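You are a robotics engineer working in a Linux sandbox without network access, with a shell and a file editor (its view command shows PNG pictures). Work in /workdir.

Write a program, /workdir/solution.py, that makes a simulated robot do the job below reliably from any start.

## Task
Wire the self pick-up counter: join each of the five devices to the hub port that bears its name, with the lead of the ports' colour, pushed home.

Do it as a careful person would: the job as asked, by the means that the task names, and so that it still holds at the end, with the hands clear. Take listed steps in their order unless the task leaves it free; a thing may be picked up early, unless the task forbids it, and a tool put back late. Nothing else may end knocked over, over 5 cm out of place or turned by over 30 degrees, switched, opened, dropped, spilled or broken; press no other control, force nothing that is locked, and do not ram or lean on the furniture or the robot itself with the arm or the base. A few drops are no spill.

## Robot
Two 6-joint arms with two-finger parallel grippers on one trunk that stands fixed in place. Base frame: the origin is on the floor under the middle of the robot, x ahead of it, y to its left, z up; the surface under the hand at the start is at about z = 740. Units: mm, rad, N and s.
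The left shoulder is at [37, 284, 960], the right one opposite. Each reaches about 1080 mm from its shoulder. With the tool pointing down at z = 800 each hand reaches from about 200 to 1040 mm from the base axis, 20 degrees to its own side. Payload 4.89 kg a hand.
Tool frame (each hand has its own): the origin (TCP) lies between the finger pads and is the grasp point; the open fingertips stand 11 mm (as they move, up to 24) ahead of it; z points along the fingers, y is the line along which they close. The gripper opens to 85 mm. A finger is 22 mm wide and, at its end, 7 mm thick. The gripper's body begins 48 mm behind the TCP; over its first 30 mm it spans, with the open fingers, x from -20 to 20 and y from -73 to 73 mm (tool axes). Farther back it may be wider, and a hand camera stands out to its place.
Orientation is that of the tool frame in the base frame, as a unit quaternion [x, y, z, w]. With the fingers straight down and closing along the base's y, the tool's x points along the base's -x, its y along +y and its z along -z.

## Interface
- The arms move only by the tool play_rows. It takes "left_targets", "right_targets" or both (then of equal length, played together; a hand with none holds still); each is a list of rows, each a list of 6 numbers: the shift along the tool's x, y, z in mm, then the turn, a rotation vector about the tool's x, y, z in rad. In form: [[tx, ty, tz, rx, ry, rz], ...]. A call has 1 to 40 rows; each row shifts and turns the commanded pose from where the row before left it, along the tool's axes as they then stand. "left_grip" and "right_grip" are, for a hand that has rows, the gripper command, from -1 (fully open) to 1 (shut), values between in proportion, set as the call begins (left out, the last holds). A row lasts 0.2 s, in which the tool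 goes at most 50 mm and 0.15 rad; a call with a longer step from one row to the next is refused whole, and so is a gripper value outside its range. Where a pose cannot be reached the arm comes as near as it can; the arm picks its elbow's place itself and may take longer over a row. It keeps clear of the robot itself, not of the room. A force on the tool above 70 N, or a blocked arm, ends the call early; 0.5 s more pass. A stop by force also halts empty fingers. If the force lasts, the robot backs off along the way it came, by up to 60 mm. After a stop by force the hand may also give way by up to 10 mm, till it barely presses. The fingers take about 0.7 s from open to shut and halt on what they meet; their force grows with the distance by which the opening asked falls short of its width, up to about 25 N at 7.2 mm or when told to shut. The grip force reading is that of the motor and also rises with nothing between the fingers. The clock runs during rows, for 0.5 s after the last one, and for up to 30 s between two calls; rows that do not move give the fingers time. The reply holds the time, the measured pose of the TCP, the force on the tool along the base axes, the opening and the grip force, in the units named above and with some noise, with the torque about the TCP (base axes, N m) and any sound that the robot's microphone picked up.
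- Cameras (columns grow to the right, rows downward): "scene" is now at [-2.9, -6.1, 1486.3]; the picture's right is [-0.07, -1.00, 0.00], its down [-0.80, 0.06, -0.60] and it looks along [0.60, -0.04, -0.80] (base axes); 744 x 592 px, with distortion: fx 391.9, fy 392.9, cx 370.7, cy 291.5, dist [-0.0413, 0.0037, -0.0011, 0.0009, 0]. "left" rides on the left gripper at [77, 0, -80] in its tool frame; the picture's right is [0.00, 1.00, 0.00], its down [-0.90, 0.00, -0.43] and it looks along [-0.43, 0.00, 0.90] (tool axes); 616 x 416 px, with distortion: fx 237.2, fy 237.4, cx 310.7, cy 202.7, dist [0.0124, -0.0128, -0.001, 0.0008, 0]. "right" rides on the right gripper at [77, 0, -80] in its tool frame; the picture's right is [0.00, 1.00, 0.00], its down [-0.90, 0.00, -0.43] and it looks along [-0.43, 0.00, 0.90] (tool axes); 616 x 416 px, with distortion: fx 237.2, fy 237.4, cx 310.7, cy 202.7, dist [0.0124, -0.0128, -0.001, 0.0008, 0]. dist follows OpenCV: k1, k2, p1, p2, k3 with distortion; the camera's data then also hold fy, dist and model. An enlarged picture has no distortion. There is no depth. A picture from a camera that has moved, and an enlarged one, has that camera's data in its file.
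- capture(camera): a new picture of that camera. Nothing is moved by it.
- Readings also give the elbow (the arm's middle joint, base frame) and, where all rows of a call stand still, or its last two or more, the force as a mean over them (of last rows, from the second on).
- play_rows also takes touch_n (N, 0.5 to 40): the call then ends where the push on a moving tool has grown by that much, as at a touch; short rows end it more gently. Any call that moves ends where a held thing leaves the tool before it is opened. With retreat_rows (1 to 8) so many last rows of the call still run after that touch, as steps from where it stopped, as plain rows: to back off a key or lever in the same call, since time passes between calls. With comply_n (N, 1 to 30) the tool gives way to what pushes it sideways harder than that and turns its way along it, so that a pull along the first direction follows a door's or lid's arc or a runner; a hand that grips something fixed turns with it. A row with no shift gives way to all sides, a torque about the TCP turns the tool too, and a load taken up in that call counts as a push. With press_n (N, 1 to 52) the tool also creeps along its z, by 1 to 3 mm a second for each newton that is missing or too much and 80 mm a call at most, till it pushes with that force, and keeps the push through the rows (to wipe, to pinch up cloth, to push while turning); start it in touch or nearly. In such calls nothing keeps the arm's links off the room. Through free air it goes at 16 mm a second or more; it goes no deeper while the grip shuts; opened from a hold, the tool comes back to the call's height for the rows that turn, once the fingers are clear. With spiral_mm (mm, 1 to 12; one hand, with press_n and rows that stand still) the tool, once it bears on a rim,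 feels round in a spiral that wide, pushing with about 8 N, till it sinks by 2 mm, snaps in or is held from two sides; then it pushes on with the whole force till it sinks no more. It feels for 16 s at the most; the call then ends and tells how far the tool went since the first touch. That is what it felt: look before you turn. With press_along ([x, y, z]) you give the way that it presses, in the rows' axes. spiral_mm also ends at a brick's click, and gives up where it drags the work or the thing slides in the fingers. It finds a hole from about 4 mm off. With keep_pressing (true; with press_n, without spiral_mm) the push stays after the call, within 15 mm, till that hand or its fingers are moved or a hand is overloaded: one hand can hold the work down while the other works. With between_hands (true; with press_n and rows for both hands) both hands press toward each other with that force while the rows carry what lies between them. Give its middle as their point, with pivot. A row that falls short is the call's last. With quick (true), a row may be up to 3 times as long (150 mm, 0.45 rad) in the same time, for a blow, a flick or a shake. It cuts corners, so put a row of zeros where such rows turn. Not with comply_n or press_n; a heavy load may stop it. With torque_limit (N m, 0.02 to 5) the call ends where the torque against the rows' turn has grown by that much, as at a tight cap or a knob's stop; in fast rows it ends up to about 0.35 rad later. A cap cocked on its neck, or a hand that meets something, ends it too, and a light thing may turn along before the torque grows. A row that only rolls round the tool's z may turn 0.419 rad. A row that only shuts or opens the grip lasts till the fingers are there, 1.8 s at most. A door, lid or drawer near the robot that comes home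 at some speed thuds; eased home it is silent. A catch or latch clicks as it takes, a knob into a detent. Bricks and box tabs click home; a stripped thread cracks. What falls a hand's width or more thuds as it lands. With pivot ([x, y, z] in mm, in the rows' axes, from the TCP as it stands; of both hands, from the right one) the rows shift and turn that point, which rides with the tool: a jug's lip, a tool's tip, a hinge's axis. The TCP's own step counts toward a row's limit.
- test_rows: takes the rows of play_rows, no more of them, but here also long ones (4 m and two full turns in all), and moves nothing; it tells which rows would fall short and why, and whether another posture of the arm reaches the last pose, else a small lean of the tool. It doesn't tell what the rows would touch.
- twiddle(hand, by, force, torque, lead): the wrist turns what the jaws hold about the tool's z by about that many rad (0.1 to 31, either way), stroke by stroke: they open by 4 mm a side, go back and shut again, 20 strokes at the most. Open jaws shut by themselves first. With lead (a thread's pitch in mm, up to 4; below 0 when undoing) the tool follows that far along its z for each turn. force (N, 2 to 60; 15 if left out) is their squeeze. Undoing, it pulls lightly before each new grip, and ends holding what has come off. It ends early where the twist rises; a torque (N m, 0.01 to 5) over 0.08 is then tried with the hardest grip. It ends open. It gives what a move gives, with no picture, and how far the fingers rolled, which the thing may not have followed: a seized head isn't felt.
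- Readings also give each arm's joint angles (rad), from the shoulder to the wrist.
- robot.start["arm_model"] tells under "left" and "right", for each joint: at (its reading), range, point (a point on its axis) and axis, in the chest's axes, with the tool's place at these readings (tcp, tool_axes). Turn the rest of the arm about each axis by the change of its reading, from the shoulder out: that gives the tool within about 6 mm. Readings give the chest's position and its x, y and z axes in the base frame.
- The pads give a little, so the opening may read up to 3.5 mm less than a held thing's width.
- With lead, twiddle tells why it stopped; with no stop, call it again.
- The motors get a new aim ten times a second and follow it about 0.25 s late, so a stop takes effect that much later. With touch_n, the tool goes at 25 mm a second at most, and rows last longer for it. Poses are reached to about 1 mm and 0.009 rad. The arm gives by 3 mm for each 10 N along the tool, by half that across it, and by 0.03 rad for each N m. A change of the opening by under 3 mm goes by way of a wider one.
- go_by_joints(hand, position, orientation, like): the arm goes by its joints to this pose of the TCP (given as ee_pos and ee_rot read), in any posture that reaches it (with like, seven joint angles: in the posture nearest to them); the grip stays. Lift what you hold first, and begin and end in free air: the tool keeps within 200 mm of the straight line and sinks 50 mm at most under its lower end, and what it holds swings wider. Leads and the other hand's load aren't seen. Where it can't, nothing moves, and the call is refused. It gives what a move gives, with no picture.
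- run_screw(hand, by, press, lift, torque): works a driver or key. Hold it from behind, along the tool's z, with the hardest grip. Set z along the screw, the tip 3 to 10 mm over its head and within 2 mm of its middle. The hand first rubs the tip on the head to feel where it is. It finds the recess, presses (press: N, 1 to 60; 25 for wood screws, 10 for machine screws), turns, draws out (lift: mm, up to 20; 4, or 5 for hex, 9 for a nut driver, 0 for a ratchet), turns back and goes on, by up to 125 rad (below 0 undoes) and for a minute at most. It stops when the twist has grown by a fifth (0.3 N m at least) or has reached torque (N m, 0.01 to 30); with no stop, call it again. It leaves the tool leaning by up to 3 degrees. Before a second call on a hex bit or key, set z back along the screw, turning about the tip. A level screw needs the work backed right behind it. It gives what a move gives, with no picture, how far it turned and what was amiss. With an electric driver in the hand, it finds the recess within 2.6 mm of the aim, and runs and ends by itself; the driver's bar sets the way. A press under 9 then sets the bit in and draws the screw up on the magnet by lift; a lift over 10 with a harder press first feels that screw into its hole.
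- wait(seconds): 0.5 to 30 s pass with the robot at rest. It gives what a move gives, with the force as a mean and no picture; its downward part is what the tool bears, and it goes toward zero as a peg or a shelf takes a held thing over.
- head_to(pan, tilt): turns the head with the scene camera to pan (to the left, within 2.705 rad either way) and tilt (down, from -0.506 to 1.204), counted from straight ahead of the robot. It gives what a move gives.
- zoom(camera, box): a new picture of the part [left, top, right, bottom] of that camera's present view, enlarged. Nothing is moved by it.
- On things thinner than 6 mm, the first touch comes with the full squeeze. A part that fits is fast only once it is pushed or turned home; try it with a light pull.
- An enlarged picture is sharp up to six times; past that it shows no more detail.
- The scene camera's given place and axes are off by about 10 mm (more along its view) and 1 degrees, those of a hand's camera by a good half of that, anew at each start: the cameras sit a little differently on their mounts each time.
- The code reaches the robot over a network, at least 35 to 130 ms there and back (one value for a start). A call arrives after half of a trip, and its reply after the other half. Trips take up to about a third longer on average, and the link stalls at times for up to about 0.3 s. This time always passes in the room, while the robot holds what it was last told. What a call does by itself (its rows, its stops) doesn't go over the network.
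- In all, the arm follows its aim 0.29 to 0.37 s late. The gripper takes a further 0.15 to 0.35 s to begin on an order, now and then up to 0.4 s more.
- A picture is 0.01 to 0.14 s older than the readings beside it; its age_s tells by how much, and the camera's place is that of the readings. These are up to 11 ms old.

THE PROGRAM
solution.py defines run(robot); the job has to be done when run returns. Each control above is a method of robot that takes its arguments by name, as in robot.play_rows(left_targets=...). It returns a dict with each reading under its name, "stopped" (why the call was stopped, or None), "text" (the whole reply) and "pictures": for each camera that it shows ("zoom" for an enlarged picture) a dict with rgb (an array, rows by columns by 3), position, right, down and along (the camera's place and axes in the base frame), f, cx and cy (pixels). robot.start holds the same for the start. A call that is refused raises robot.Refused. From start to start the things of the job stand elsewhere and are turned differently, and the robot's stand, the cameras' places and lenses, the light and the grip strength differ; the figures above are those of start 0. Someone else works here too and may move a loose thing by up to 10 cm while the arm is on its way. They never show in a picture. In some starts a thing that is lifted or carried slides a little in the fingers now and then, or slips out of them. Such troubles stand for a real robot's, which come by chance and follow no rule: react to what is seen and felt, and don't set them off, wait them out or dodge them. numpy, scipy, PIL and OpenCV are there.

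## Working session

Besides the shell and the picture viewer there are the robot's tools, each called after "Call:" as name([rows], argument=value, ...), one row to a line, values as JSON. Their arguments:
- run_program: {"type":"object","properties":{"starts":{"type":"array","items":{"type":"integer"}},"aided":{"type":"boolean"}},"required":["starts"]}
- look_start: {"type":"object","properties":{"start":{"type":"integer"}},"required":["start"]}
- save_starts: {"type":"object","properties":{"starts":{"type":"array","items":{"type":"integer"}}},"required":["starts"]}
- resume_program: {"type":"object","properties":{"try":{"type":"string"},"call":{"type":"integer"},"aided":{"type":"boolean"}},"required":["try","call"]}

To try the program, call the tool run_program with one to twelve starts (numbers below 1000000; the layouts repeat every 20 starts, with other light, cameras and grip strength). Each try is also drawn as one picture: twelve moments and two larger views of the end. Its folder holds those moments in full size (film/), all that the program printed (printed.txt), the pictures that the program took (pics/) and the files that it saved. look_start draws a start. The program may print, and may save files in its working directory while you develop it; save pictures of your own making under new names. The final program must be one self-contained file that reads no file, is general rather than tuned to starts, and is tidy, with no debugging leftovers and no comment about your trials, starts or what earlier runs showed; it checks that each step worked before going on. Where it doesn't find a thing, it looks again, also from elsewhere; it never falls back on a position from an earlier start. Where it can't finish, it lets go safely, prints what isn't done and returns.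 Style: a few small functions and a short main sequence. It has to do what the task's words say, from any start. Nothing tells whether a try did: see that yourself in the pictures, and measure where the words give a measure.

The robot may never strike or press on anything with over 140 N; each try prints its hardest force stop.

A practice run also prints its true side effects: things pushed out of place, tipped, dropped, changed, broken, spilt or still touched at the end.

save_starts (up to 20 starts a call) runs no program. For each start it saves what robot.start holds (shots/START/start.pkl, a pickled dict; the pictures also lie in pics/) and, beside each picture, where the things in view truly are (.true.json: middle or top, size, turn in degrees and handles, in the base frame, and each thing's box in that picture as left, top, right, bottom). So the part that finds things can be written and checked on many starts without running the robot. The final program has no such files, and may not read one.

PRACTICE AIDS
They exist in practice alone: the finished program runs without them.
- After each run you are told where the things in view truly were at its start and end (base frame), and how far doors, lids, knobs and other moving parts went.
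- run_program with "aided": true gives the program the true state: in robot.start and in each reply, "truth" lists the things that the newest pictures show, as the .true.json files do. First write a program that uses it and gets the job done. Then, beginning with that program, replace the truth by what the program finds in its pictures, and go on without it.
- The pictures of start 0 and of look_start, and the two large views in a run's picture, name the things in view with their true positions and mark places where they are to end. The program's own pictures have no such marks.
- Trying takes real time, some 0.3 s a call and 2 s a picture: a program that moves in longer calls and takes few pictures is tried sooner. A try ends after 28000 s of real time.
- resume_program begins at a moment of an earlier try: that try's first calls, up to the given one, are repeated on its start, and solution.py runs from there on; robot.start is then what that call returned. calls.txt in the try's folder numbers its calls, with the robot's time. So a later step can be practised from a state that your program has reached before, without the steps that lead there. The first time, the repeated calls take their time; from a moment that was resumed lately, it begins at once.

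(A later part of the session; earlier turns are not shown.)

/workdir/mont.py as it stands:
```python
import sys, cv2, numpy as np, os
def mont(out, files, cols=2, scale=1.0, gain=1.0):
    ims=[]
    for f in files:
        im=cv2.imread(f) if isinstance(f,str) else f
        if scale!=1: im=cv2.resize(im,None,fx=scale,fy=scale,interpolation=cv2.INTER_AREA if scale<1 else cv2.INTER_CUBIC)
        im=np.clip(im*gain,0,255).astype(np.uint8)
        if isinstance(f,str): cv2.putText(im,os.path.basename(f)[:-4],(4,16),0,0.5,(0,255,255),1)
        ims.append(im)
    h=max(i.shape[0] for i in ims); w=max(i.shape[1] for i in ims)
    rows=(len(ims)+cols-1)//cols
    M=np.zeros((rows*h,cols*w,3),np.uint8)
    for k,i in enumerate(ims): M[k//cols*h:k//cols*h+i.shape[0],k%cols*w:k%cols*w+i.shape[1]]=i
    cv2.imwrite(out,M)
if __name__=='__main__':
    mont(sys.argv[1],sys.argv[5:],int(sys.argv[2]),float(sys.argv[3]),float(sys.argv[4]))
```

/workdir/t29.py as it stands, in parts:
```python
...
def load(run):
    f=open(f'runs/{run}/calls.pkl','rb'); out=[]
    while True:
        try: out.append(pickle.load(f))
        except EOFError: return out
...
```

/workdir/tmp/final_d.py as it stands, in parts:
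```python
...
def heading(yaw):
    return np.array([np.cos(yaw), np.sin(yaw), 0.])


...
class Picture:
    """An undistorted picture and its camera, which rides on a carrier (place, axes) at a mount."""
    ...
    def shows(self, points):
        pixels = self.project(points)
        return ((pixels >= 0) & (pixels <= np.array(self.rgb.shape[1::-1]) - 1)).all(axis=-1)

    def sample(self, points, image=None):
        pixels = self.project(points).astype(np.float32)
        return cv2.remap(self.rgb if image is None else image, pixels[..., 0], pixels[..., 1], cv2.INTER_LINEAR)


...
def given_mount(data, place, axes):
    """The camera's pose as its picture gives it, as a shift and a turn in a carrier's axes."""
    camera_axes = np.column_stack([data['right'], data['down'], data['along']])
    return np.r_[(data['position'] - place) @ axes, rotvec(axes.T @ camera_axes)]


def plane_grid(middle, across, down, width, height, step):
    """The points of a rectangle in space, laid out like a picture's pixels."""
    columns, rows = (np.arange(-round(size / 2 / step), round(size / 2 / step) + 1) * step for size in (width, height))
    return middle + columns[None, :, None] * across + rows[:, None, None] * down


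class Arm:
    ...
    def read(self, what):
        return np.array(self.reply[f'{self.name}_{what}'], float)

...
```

Call:
run_program(starts=[260,261,262,263,264,265,266,267,268,269,270,276])

```text
start 260: the program ran to its end; ended at 664 s after 290 calls; force stops 0; side effects: none; picture: runs/060_start260/film.png
truly, at the start (base frame, mm): red lead middle [512.0, 51.0, 747.0]; red plug middle [557.0, 289.0, 746.0], turned -16.0 degrees; red plug middle [586.0, -165.0, 748.0], turned -138.0 degrees; purple lead middle [542.0, -67.0, 742.0]; purple plug middle [568.0, 161.0, 745.0], turned -9.0 degrees; purple plug middle [510.0, -294.0, 745.0], turned 173.0 degrees; yellow lead middle [513.0, -46.0, 744.0]; yellow plug middle [454.0, 187.0, 746.0], turned 11.0 degrees; yellow plug middle [597.0, -273.0, 746.0], turned -160.0 degrees; green lead middle [535.0, -157.0, 744.0]; green plug middle [489.0, 102.0, 745.0], turned 12.0 degrees; green plug middle [569.0, -418.0, 745.0], turned -171.0 degrees; white lead middle [397.0, 12.0, 742.0]; white plug middle [409.0, 272.0, 745.0], turned -2.0 degrees; white plug middle [387.0, -248.0, 745.0], turned 178.0 degrees
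truly, at the end (base frame, mm): red lead middle [489.0, 168.0, 755.0]; red plug middle [612.0, 265.0, 775.0], turned -90.0 degrees; red plug middle [612.0, 63.0, 775.0], turned -90.0 degrees; purple lead middle [496.0, -146.0, 756.0]; purple plug middle [611.0, -69.0, 775.0], turned -90.0 degrees; purple plug middle [611.0, -192.0, 775.0], turned -90.0 degrees; yellow lead middle [487.0, 96.0, 756.0]; yellow plug middle [613.0, 160.0, 775.0], turned -90.0 degrees; yellow plug middle [613.0, 19.0, 775.0], turned -90.0 degrees; green lead middle [486.0, -238.0, 756.0]; green plug middle [614.0, -113.0, 775.0], turned -90.0 degrees; green plug middle [614.0, -366.0, 775.0], turned -90.0 degrees; white lead middle [488.0, -155.0, 758.0]; white plug middle [610.0, -25.0, 775.0], turned -90.0 degrees; white plug middle [610.0, -281.0, 775.0], turned -90.0 degrees; tag barrel middle [421.0, -621.0, 772.0], turned -90.0 degrees
All five leads are plugged in.

start 261: the program ran to its end; ended at 743 s after 316 calls; force stops 0; side effects: none; picture: runs/060_start261/film.png
truly, at the start (base frame, mm): red lead middle [489.0, 75.0, 743.0]; red plug middle [480.0, 327.0, 746.0], turned 1.0 degrees; red plug middle [501.0, -177.0, 746.0], turned 178.0 degrees; purple lead middle [443.0, -72.0, 742.0]; purple plug middle [431.0, 160.0, 745.0], turned 4.0 degrees; purple plug middle [457.0, -303.0, 745.0], turned -177.0 degrees; yellow lead middle [451.0, 135.0, 743.0]; yellow plug middle [419.0, 376.0, 746.0], turned 7.0 degrees; yellow plug middle [467.0, -107.0, 746.0], turned 179.0 degrees; green lead middle [352.0, 66.0, 742.0]; green plug middle [331.0, 329.0, 745.0], turned 4.0 degrees; green plug middle [371.0, -197.0, 745.0], turned -176.0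 degrees; white lead middle [273.0, -25.0, 742.0]; white plug middle [277.0, 235.0, 745.0], turned -1.0 degrees; white plug middle [271.0, -285.0, 745.0], turned 179.0 degrees; battery middle [411.0, -417.0, 767.0], turned -90.0 degrees
truly, at the end (base frame, mm): red lead middle [389.0, 268.0, 755.0]; red plug middle [512.0, 365.0, 775.0], turned -90.0 degrees; red plug middle [512.0, 163.0, 775.0], turned -90.0 degrees; purple lead middle [395.0, -25.0, 755.0]; purple plug middle [511.0, 31.0, 775.0], turned -90.0 degrees; purple plug middle [511.0, -92.0, 775.0], turned -90.0 degrees; yellow lead middle [386.0, 187.0, 756.0]; yellow plug middle [514.0, 260.0, 775.0], turned -90.0 degrees; yellow plug middle [513.0, 119.0, 775.0], turned -90.0 degrees; green lead middle [386.0, -142.0, 755.0]; green plug middle [514.0, -13.0, 775.0], turned -90.0 degrees; green plug middle [514.0, -266.0, 775.0], turned -90.0 degrees; white lead middle [388.0, -56.0, 757.0]; white plug middle [510.0, 75.0, 775.0], turned -90.0 degrees; white plug middle [510.0, -181.0, 775.0], turned -90.0 degrees; battery middle [411.0, -573.0, 767.0], turned -90.0 degrees
All five leads are plugged in.

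start 262: the program ran to its end; ended at 826 s after 350 calls; force stops 0; side effects: none; picture: runs/060_start262/film.png
truly, at the start (base frame, mm): red lead middle [420.0, 10.0, 743.0]; red plug middle [412.0, 261.0, 746.0], turned 2.0 degrees; red plug middle [430.0, -242.0, 746.0], turned -178.0 degrees; purple lead middle [470.0, -229.0, 742.0]; purple plug middle [483.0, 2.0, 745.0], turned -3.0 degrees; purple plug middle [460.0, -460.0, 745.0], turned 177.0 degrees; yellow lead middle [358.0, -32.0, 743.0]; yellow plug middle [351.0, 212.0, 746.0], turned 1.0 degrees; yellow plug middle [363.0, -275.0, 746.0], turned -179.0 degrees; green lead middle [338.0, -199.0, 742.0]; green plug middle [325.0, 65.0, 745.0], turned 3.0 degrees; green plug middle [350.0, -462.0, 745.0], turned -177.0 degrees; white lead middle [272.0, 33.0, 742.0]; white plug middle [282.0, 293.0, 745.0], turned -2.0 degrees; white plug middle [265.0, -227.0, 745.0], turned 178.0 degrees; battery middle [411.0, -517.0, 767.0], turned -90.0 degrees
truly, at the end (base frame, mm): red lead middle [388.0, 167.0, 755.0]; red plug middle [512.0, 265.0, 775.0], turned -90.0 degrees; red plug middle [512.0, 63.0, 775.0], turned -90.0 degrees; purple lead middle [393.0, -124.0, 755.0]; purple plug middle [512.0, -69.0, 775.0], turned -90.0 degrees; purple plug middle [512.0, -192.0, 775.0], turned -90.0 degrees; yellow lead middle [386.0, 90.0, 756.0]; yellow plug middle [513.0, 160.0, 775.0], turned -90.0 degrees; yellow plug middle [513.0, 19.0, 775.0], turned -90.0 degrees; green lead middle [389.0, -247.0, 752.0]; green plug middle [513.0, -113.0, 775.0], turned -90.0 degrees; green plug middle [514.0, -366.0, 775.0], turned -90.0 degrees; white lead middle [388.0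, -156.0, 758.0]; white plug middle [510.0, -25.0, 775.0], turned -90.0 degrees; white plug middle [510.0, -281.0, 775.0], turned -90.0 degrees; battery middle [411.0, -621.0, 767.0], turned -90.0 degrees
All five leads are plugged in.

start 263: the program ran to its end; ended at 739 s after 321 calls; force stops 0; side effects: none; picture: runs/060_start263/film.png
truly, at the start (base frame, mm): red lead middle [483.0, -106.0, 743.0]; red plug middle [488.0, 146.0, 746.0], turned -1.0 degrees; red plug middle [480.0, -358.0, 746.0], turned 179.0 degrees; purple lead middle [425.0, -163.0, 742.0]; purple plug middle [422.0, 68.0, 745.0], turned -1.0 degrees; purple plug middle [419.0, -393.0, 745.0], turned 179.0 degrees; yellow lead middle [394.0, -77.0, 743.0]; yellow plug middle [345.0, 161.0, 746.0], turned 11.0 degrees; yellow plug middle [437.0, -316.0, 747.0], turned -173.0 degrees; green lead middle [340.0, -212.0, 742.0]; green plug middle [328.0, 52.0, 745.0], turned 2.0 degrees; green plug middle [351.0, -475.0, 745.0], turned -178.0 degrees; white lead middle [290.0, -4.0, 742.0]; white plug middle [283.0, 256.0, 745.0], turned 2.0 degrees; white plug middle [299.0, -264.0, 745.0], turned -178.0 degrees; battery middle [411.0, -567.0, 767.0], turned -90.0 degrees
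truly, at the end (base frame, mm): red lead middle [389.0, 123.0, 752.0]; red plug middle [512.0, 215.0, 775.0], turned -90.0 degrees; red plug middle [512.0, 13.0, 775.0], turned -90.0 degrees; purple lead middle [393.0, -182.0, 757.0]; purple plug middle [512.0, -119.0, 775.0], turned -90.0 degrees; purple plug middle [512.0, -242.0, 775.0], turned -90.0 degrees; yellow lead middle [387.0, 28.0, 757.0]; yellow plug middle [513.0, 110.0, 775.0], turned -90.0 degrees; yellow plug middle [514.0, -31.0, 775.0], turned -90.0 degrees; green lead middle [387.0, -293.0, 754.0]; green plug middle [514.0, -163.0, 775.0], turned -90.0 degrees; green plug middle [514.0, -416.0, 775.0], turned -90.0 degrees; white lead middle [388.0, -205.0, 757.0]; white plug middle [510.0, -75.0, 775.0], turned -90.0 degrees; white plug middle [510.0, -331.0, 775.0], turned -90.0 degrees; battery middle [411.0, -619.0, 767.0], turned -90.0 degrees
All five leads are plugged in.

start 264: the program ran to its end; ended at 647 s after 274 calls; force stops 0; side effects: none; picture: runs/060_start264/film.png
truly, at the start (base frame, mm): red lead middle [439.0, -20.0, 743.0]; red plug middle [438.0, 225.0, 746.0], turned 0.0 degrees; red plug middle [454.0, -258.0, 746.0], turned -158.0 degrees; purple lead middle [417.0, -156.0, 744.0]; purple plug middle [402.0, 67.0, 745.0], turned -11.0 degrees; purple plug middle [437.0, -382.0, 745.0], turned 177.0 degrees; yellow lead middle [400.0, 53.0, 743.0]; yellow plug middle [426.0, 294.0, 746.0], turned -6.0 degrees; yellow plug middle [377.0, -190.0, 746.0], turned 174.0 degrees; green lead middle [359.0, -105.0, 742.0]; green plug middle [397.0, 156.0, 745.0], turned -8.0 degrees; green plug middle [319.0, -366.0, 745.0], turned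 172.0 degrees; white lead middle [295.0, 26.0, 742.0]; white plug middle [297.0, 286.0, 745.0], turned 0.0 degrees; white plug middle [296.0, -235.0, 745.0], turned 180.0 degrees; battery middle [411.0, -517.0, 767.0], turned -90.0 degrees
truly, at the end (base frame, mm): red lead middle [392.0, 168.0, 753.0]; red plug middle [512.0, 265.0, 775.0], turned -90.0 degrees; red plug middle [512.0, 63.0, 775.0], turned -90.0 degrees; purple lead middle [393.0, -134.0, 757.0]; purple plug middle [511.0, -69.0, 775.0], turned -90.0 degrees; purple plug middle [511.0, -192.0, 775.0], turned -90.0 degrees; yellow lead middle [387.0, 97.0, 756.0]; yellow plug middle [513.0, 160.0, 775.0], turned -90.0 degrees; yellow plug middle [514.0, 19.0, 775.0], turned -90.0 degrees; green lead middle [387.0, -243.0, 754.0]; green plug middle [514.0, -113.0, 775.0], turned -90.0 degrees; green plug middle [514.0, -366.0, 775.0], turned -90.0 degrees; white lead middle [388.0, -156.0, 757.0]; white plug middle [510.0, -25.0, 775.0], turned -90.0 degrees; white plug middle [510.0, -281.0, 775.0], turned -90.0 degrees; battery middle [411.0, -621.0, 767.0], turned -90.0 degrees
All five leads are plugged in.

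start 265: the program ran to its end; ended at 702 s after 311 calls; force stops 0; side effects: none; picture: runs/060_start265/film.png
truly, at the start (base frame, mm): red lead middle [575.0, -45.0, 744.0]; red plug middle [603.0, 199.0, 746.0], turned 5.0 degrees; red plug middle [560.0, -284.0, 746.0], turned -162.0 degrees; purple lead middle [578.0, -153.0, 742.0]; purple plug middle [577.0, 78.0, 745.0], turned 0.0 degrees; purple plug middle [582.0, -383.0, 745.0], turned -179.0 degrees; yellow lead middle [517.0, 33.0, 743.0]; yellow plug middle [522.0, 276.0, 746.0], turned -1.0 degrees; yellow plug middle [510.0, -211.0, 746.0], turned 179.0 degrees; green lead middle [440.0, -12.0, 742.0]; green plug middle [467.0, 251.0, 745.0], turned -6.0 degrees; green plug middle [411.0, -274.0, 745.0], turned 174.0 degrees; white lead middle [541.0, -43.0, 742.0]; white plug middle [558.0, 217.0, 745.0], turned -4.0 degrees; white plug middle [526.0, -303.0, 745.0], turned 176.0 degrees; battery middle [561.0, -517.0, 767.0], turned -90.0 degrees
truly, at the end (base frame, mm): red lead middle [538.0, 172.0, 755.0]; red plug middle [662.0, 265.0, 775.0], turned -90.0 degrees; red plug middle [662.0, 63.0, 775.0], turned -90.0 degrees; purple lead middle [544.0, -122.0, 756.0]; purple plug middle [662.0, -69.0, 775.0], turned -90.0 degrees; purple plug middle [662.0, -192.0, 775.0], turned -90.0 degrees; yellow lead middle [536.0, 93.0, 758.0]; yellow plug middle [663.0, 160.0, 775.0], turned -90.0 degrees; yellow plug middle [663.0, 19.0, 775.0], turned -90.0 degrees; green lead middle [536.0, -242.0, 757.0]; green plug middle [664.0, -113.0, 775.0], turned -90.0 degrees; green plug middle [664.0, -366.0, 775.0], turned -90.0 degrees; white lead middle [539.0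, -158.0, 755.0]; white plug middle [660.0, -25.0, 775.0], turned -90.0 degrees; white plug middle [660.0, -281.0, 775.0], turned -90.0 degrees; tag barrel middle [471.0, -621.0, 772.0], turned -90.0 degrees
All five leads are plugged in.

start 266: the program ran to its end; ended at 652 s after 270 calls; force stops 0; side effects: none; picture: runs/060_start266/film.png
truly, at the start (base frame, mm): red lead middle [599.0, 47.0, 743.0]; red plug middle [576.0, 296.0, 746.0], turned 3.0 degrees; red plug middle [592.0, -203.0, 746.0], turned 172.0 degrees; purple lead middle [633.0, -129.0, 742.0]; purple plug middle [638.0, 103.0, 745.0], turned -1.0 degrees; purple plug middle [629.0, -360.0, 745.0], turned 179.0 degrees; yellow lead middle [559.0, -35.0, 743.0]; yellow plug middle [514.0, 203.0, 746.0], turned 17.0 degrees; yellow plug middle [581.0, -277.0, 746.0], turned -178.0 degrees; green lead middle [445.0, -99.0, 742.0]; green plug middle [475.0, 163.0, 745.0], turned -7.0 degrees; green plug middle [415.0, -361.0, 745.0], turned 173.0 degrees; white lead middle [433.0, 10.0, 742.0]; white plug middle [449.0, 270.0, 745.0], turned -3.0 degrees; white plug middle [419.0, -250.0, 745.0], turned 177.0 degrees; tag barrel middle [471.0, -517.0, 772.0], turned -90.0 degrees
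truly, at the end (base frame, mm): red lead middle [539.0, 172.0, 754.0]; red plug middle [662.0, 265.0, 775.0], turned -90.0 degrees; red plug middle [662.0, 63.0, 774.0], turned -90.0 degrees; purple lead middle [544.0, -129.0, 755.0]; purple plug middle [662.0, -69.0, 775.0], turned -90.0 degrees; purple plug middle [662.0, -192.0, 775.0], turned -90.0 degrees; yellow lead middle [537.0, 87.0, 756.0]; yellow plug middle [663.0, 160.0, 775.0], turned -90.0 degrees; yellow plug middle [663.0, 19.0, 775.0], turned -90.0 degrees; green lead middle [537.0, -242.0, 755.0]; green plug middle [664.0, -113.0, 775.0], turned -90.0 degrees; green plug middle [664.0, -366.0, 775.0], turned -90.0 degrees; white lead middle [538.0, -156.0, 758.0]; white plug middle [660.0, -25.0, 775.0], turned -90.0 degrees; white plug middle [660.0, -281.0, 775.0], turned -90.0 degrees; tag barrel middle [471.0, -621.0, 772.0], turned -90.0 degrees
All five leads are plugged in.

start 267: the program ran to its end; ended at 629 s after 270 calls; force stops 0; side effects: none; picture: runs/060_start267/film.png
truly, at the start (base frame, mm): red lead middle [406.0, 174.0, 743.0]; red plug middle [398.0, 425.0, 746.0], turned 1.0 degrees; red plug middle [410.0, -78.0, 746.0], turned -179.0 degrees; purple lead middle [384.0, -8.0, 742.0]; purple plug middle [375.0, 223.0, 745.0], turned 2.0 degrees; purple plug middle [394.0, -239.0, 745.0], turned -178.0 degrees; yellow lead middle [324.0, 163.0, 743.0]; yellow plug middle [341.0, 405.0, 746.0], turned -4.0 degrees; yellow plug middle [306.0, -80.0, 746.0], turned 176.0 degrees; green lead middle [342.0, -37.0, 743.0]; green plug middle [404.0, 217.0, 746.0], turned -23.0 degrees; green plug middle [331.0, -298.0, 745.0], turned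 -180.0 degrees; white lead middle [234.0, 161.0, 742.0]; white plug middle [245.0, -99.0, 745.0], turned -178.0 degrees; battery middle [361.0, -367.0, 767.0], turned -90.0 degrees
truly, at the end (base frame, mm): red lead middle [338.0, 317.0, 755.0]; red plug middle [462.0, 415.0, 775.0], turned -90.0 degrees; red plug middle [462.0, 213.0, 775.0], turned -90.0 degrees; purple lead middle [344.0, 1.0, 757.0]; purple plug middle [461.0, 81.0, 775.0], turned -90.0 degrees; purple plug middle [461.0, -42.0, 775.0], turned -90.0 degrees; yellow lead middle [336.0, 241.0, 757.0]; yellow plug middle [464.0, 310.0, 775.0], turned -90.0 degrees; yellow plug middle [463.0, 169.0, 775.0], turned -90.0 degrees; green lead middle [348.0, -59.0, 756.0]; green plug middle [464.0, 37.0, 775.0], turned -90.0 degrees; green plug middle [464.0, -216.0, 775.0], turned -90.0 degrees; white lead middle [338.0, -6.0, 757.0]; white plug middle [460.0, 125.0, 775.0], turned -90.0 degrees; white plug middle [460.0, -131.0, 775.0], turned -90.0 degrees; battery middle [361.0, -523.0, 767.0], turned -90.0 degrees
All five leads are plugged in.

start 268: the program ran to its end; ended at 724 s after 312 calls; force stops 0; side effects: none; picture: runs/060_start268/film.png
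truly, at the start (base frame, mm): red lead middle [500.0, -11.0, 743.0]; red plug middle [531.0, 237.0, 746.0], turned -7.0 degrees; red plug middle [472.0, -258.0, 746.0], turned 178.0 degrees; purple lead middle [504.0, -44.0, 742.0]; purple plug middle [469.0, 182.0, 745.0], turned 5.0 degrees; purple plug middle [530.0, -272.0, 745.0], turned -179.0 degrees; yellow lead middle [406.0, -57.0, 744.0]; yellow plug middle [403.0, 187.0, 746.0], turned -1.0 degrees; yellow plug middle [386.0, -298.0, 747.0], turned 168.0 degrees; green lead middle [406.0, -190.0, 742.0]; green plug middle [368.0, 72.0, 745.0], turned 8.0 degrees; green plug middle [443.0, -451.0, 745.0], turned -172.0 degrees; white lead middle [322.0, -33.0, 742.0]; white plug middle [326.0, 227.0, 745.0], turned -1.0 degrees; white plug middle [320.0, -294.0, 745.0], turned 179.0 degrees; battery middle [461.0, -517.0, 767.0], turned -90.0 degrees
truly, at the end (base frame, mm): red lead middle [439.0, 168.0, 755.0]; red plug middle [562.0, 265.0, 775.0], turned -90.0 degrees; red plug middle [562.0, 63.0, 775.0], turned -90.0 degrees; purple lead middle [443.0, -127.0, 757.0]; purple plug middle [562.0, -69.0, 775.0], turned -90.0 degrees; purple plug middle [562.0, -192.0, 775.0], turned -90.0 degrees; yellow lead middle [437.0, 84.0, 756.0]; yellow plug middle [563.0, 160.0, 775.0], turned -90.0 degrees; yellow plug middle [563.0, 19.0, 775.0], turned -90.0 degrees; green lead middle [437.0, -243.0, 754.0]; green plug middle [564.0, -113.0, 775.0], turned -90.0 degrees; green plug middle [564.0, -366.0, 775.0], turned -90.0 degrees; white lead middle [438.0, -156.0, 757.0]; white plug middle [560.0, -25.0, 775.0], turned -90.0 degrees; white plug middle [560.0, -281.0, 774.0], turned -90.0 degrees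; battery middle [461.0, -621.0, 767.0], turned -90.0 degrees
All five leads are plugged in.

start 269: the program ran to its end; ended at 625 s after 270 calls; force stops 0; side effects: none; picture: runs/060_start269/film.png
truly, at the start (base frame, mm): red lead middle [555.0, 50.0, 743.0]; red plug middle [524.0, 299.0, 746.0], turned 7.0 degrees; red plug middle [588.0, -200.0, 746.0], turned -173.0 degrees; purple lead middle [494.0, -122.0, 742.0]; purple plug middle [519.0, 109.0, 745.0], turned -6.0 degrees; purple plug middle [470.0, -352.0, 745.0], turned 174.0 degrees; yellow lead middle [459.0, 97.0, 743.0]; yellow plug middle [432.0, 339.0, 746.0], turned 6.0 degrees; yellow plug middle [481.0, -145.0, 746.0], turned -174.0 degrees; green lead middle [412.0, -57.0, 742.0]; green plug middle [434.0, 199.0, 745.0], turned 10.0 degrees; green plug middle [389.0, -314.0, 745.0], turned -179.0 degrees; white lead middle [403.0, 8.0, 743.0]; white plug middle [378.0, 266.0, 745.0], turned 6.0 degrees; white plug middle [452.0, -248.0, 745.0], turned -172.0 degrees; battery middle [511.0, -467.0, 767.0], turned -90.0 degrees
truly, at the end (base frame, mm): red lead middle [489.0, 218.0, 755.0]; red plug middle [612.0, 315.0, 775.0], turned -90.0 degrees; red plug middle [612.0, 113.0, 775.0], turned -90.0 degrees; purple lead middle [494.0, -81.0, 756.0]; purple plug middle [611.0, -19.0, 775.0], turned -90.0 degrees; purple plug middle [612.0, -142.0, 775.0], turned -90.0 degrees; yellow lead middle [487.0, 134.0, 756.0]; yellow plug middle [613.0, 210.0, 775.0], turned -90.0 degrees; yellow plug middle [614.0, 69.0, 775.0], turned -90.0 degrees; green lead middle [486.0, -193.0, 755.0]; green plug middle [614.0, -63.0, 775.0], turned -90.0 degrees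; green plug middle [614.0, -316.0, 775.0], turned -90.0 degrees; white lead middle [488.0, -107.0, 756.0]; white plug middle [610.0, 25.0, 775.0], turned -90.0 degrees; white plug middle [610.0, -231.0, 775.0], turned -90.0 degrees; tag barrel middle [421.0, -623.0, 772.0], turned -90.0 degrees
All five leads are plugged in.

start 270: the program ran to its end; ended at 717 s after 314 calls; force stops 0; side effects: none; picture: runs/060_start270/film.png
truly, at the start (base frame, mm): red lead middle [400.0, 19.0, 743.0]; red plug middle [396.0, 271.0, 746.0], turned 1.0 degrees; red plug middle [405.0, -233.0, 746.0], turned -179.0 degrees; purple lead middle [348.0, -133.0, 742.0]; purple plug middle [370.0, 98.0, 745.0], turned -5.0 degrees; purple plug middle [327.0, -363.0, 745.0], turned 175.0 degrees; yellow lead middle [419.0, -96.0, 743.0]; yellow plug middle [429.0, 147.0, 746.0], turned -3.0 degrees; yellow plug middle [408.0, -339.0, 746.0], turned 178.0 degrees; green lead middle [263.0, -38.0, 742.0]; green plug middle [267.0, 227.0, 745.0], turned -1.0 degrees; green plug middle [259.0, -301.0, 745.0], turned 179.0 degrees; white lead middle [251.0, 42.0, 742.0]; white plug middle [258.0, 302.0, 745.0], turned -1.0 degrees; white plug middle [246.0, -218.0, 745.0], turned 179.0 degrees; tag leaflet middle [675.0, -740.0, 873.0], turned -90.0 degrees
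truly, at the end (base frame, mm): red lead middle [339.0, 173.0, 754.0]; red plug middle [462.0, 265.0, 775.0], turned -90.0 degrees; red plug middle [462.0, 63.0, 775.0], turned -90.0 degrees; purple lead middle [344.0, -136.0, 755.0]; purple plug middle [461.0, -69.0, 775.0], turned -90.0 degrees; purple plug middle [462.0, -192.0, 775.0], turned -90.0 degrees; yellow lead middle [337.0, 100.0, 756.0]; yellow plug middle [463.0, 160.0, 775.0], turned -90.0 degrees; yellow plug middle [464.0, 19.0, 775.0], turned -90.0 degrees; green lead middle [336.0, -241.0, 756.0]; green plug middle [464.0, -113.0, 775.0], turned -90.0 degrees; green plug middle [464.0, -366.0, 775.0], turned -90.0 degrees; white lead middle [338.0, -157.0, 758.0]; white plug middle [460.0, -25.0, 775.0], turned -90.0 degrees; white plug middle [460.0, -281.0, 775.0], turned -90.0 degrees; battery middle [361.0, -621.0, 767.0], turned -90.0 degrees
All five leads are plugged in.

start 276: the program ran to its end; ended at 788 s after 322 calls; force stops 0; side effects: none; picture: runs/060_start276/film.png
truly, at the start (base frame, mm): red lead middle [374.0, 109.0, 743.0]; red plug middle [349.0, 359.0, 746.0], turned 6.0 degrees; red plug middle [399.0, -142.0, 746.0], turned -174.0 degrees; purple lead middle [417.0, -89.0, 742.0]; purple plug middle [435.0, 142.0, 745.0], turned -4.0 degrees; purple plug middle [399.0, -319.0, 745.0], turned 176.0 degrees; yellow lead middle [337.0, -29.0, 744.0]; yellow plug middle [344.0, 210.0, 746.0], turned -5.0 degrees; yellow plug middle [309.0, -261.0, 746.0], turned 154.0 degrees; green lead middle [312.0, -115.0, 742.0]; green plug middle [363.0, 143.0, 745.0], turned -10.0 degrees; green plug middle [251.0, -371.0, 745.0], turned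 165.0 degrees; white lead middle [238.0, 52.0, 742.0]; white plug middle [248.0, 312.0, 745.0], turned -2.0 degrees; white plug middle [229.0, -208.0, 745.0], turned 178.0 degrees
truly, at the end (base frame, mm): red lead middle [339.0, 218.0, 755.0]; red plug middle [462.0, 315.0, 775.0], turned -90.0 degrees; red plug middle [462.0, 113.0, 775.0], turned -90.0 degrees; purple lead middle [346.0, -92.0, 755.0]; purple plug middle [461.0, -19.0, 775.0], turned -90.0 degrees; purple plug middle [461.0, -142.0, 775.0], turned -90.0 degrees; yellow lead middle [336.0, 143.0, 755.0]; yellow plug middle [464.0, 210.0, 775.0], turned -90.0 degrees; yellow plug middle [463.0, 69.0, 774.0], turned -90.0 degrees; green lead middle [340.0, -207.0, 754.0]; green plug middle [464.0, -63.0, 775.0], turned -101.0 degrees; green plug middle [464.0, -316.0, 775.0], turned -90.0 degrees; white lead middle [337.0, -106.0, 756.0]; white plug middle [460.0, 25.0, 775.0], turned -90.0 degrees; white plug middle [460.0, -231.0, 775.0], turned -90.0 degrees; battery middle [361.0, -623.0, 767.0], turned -90.0 degrees
All five leads are plugged in.
```

```bash
cd /workdir && cat > t31.py <<'E'
import glob, json, sys
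from mont import mont
exec(''.join(open(f'/workdir/src/{n}.py').read() for n in 'a_head b_arm c_colour d_rack e_plug'.split()))
run=sys.argv[1]; c=np.array([float(a) for a in sys.argv[2:5]])
P=sorted(glob.glob(f'runs/{run}/pics/*_zoom.json'),key=lambda p:int(p.split('/')[-1].split('_')[0]))
ims=[]
for j in P[-4:]:
    d=json.load(open(j)); d['rgb']=cv2.imread(j[:-4]+'png'); base=np.zeros(3),np.eye(3)
    p=Picture(d,base,given_mount(d,*base))
    if p.shows(c): ims.append(np.uint8(np.clip(p.sample(plane_grid(c,heading(-np.pi/2),heading(np.pi),170,110,.25)),0,255)))
mont('tmp/a.png',ims,2,1.0,1.2); print(len(ims))
E
python t31.py 060_start276 464 -63 780
```

```text
3
```

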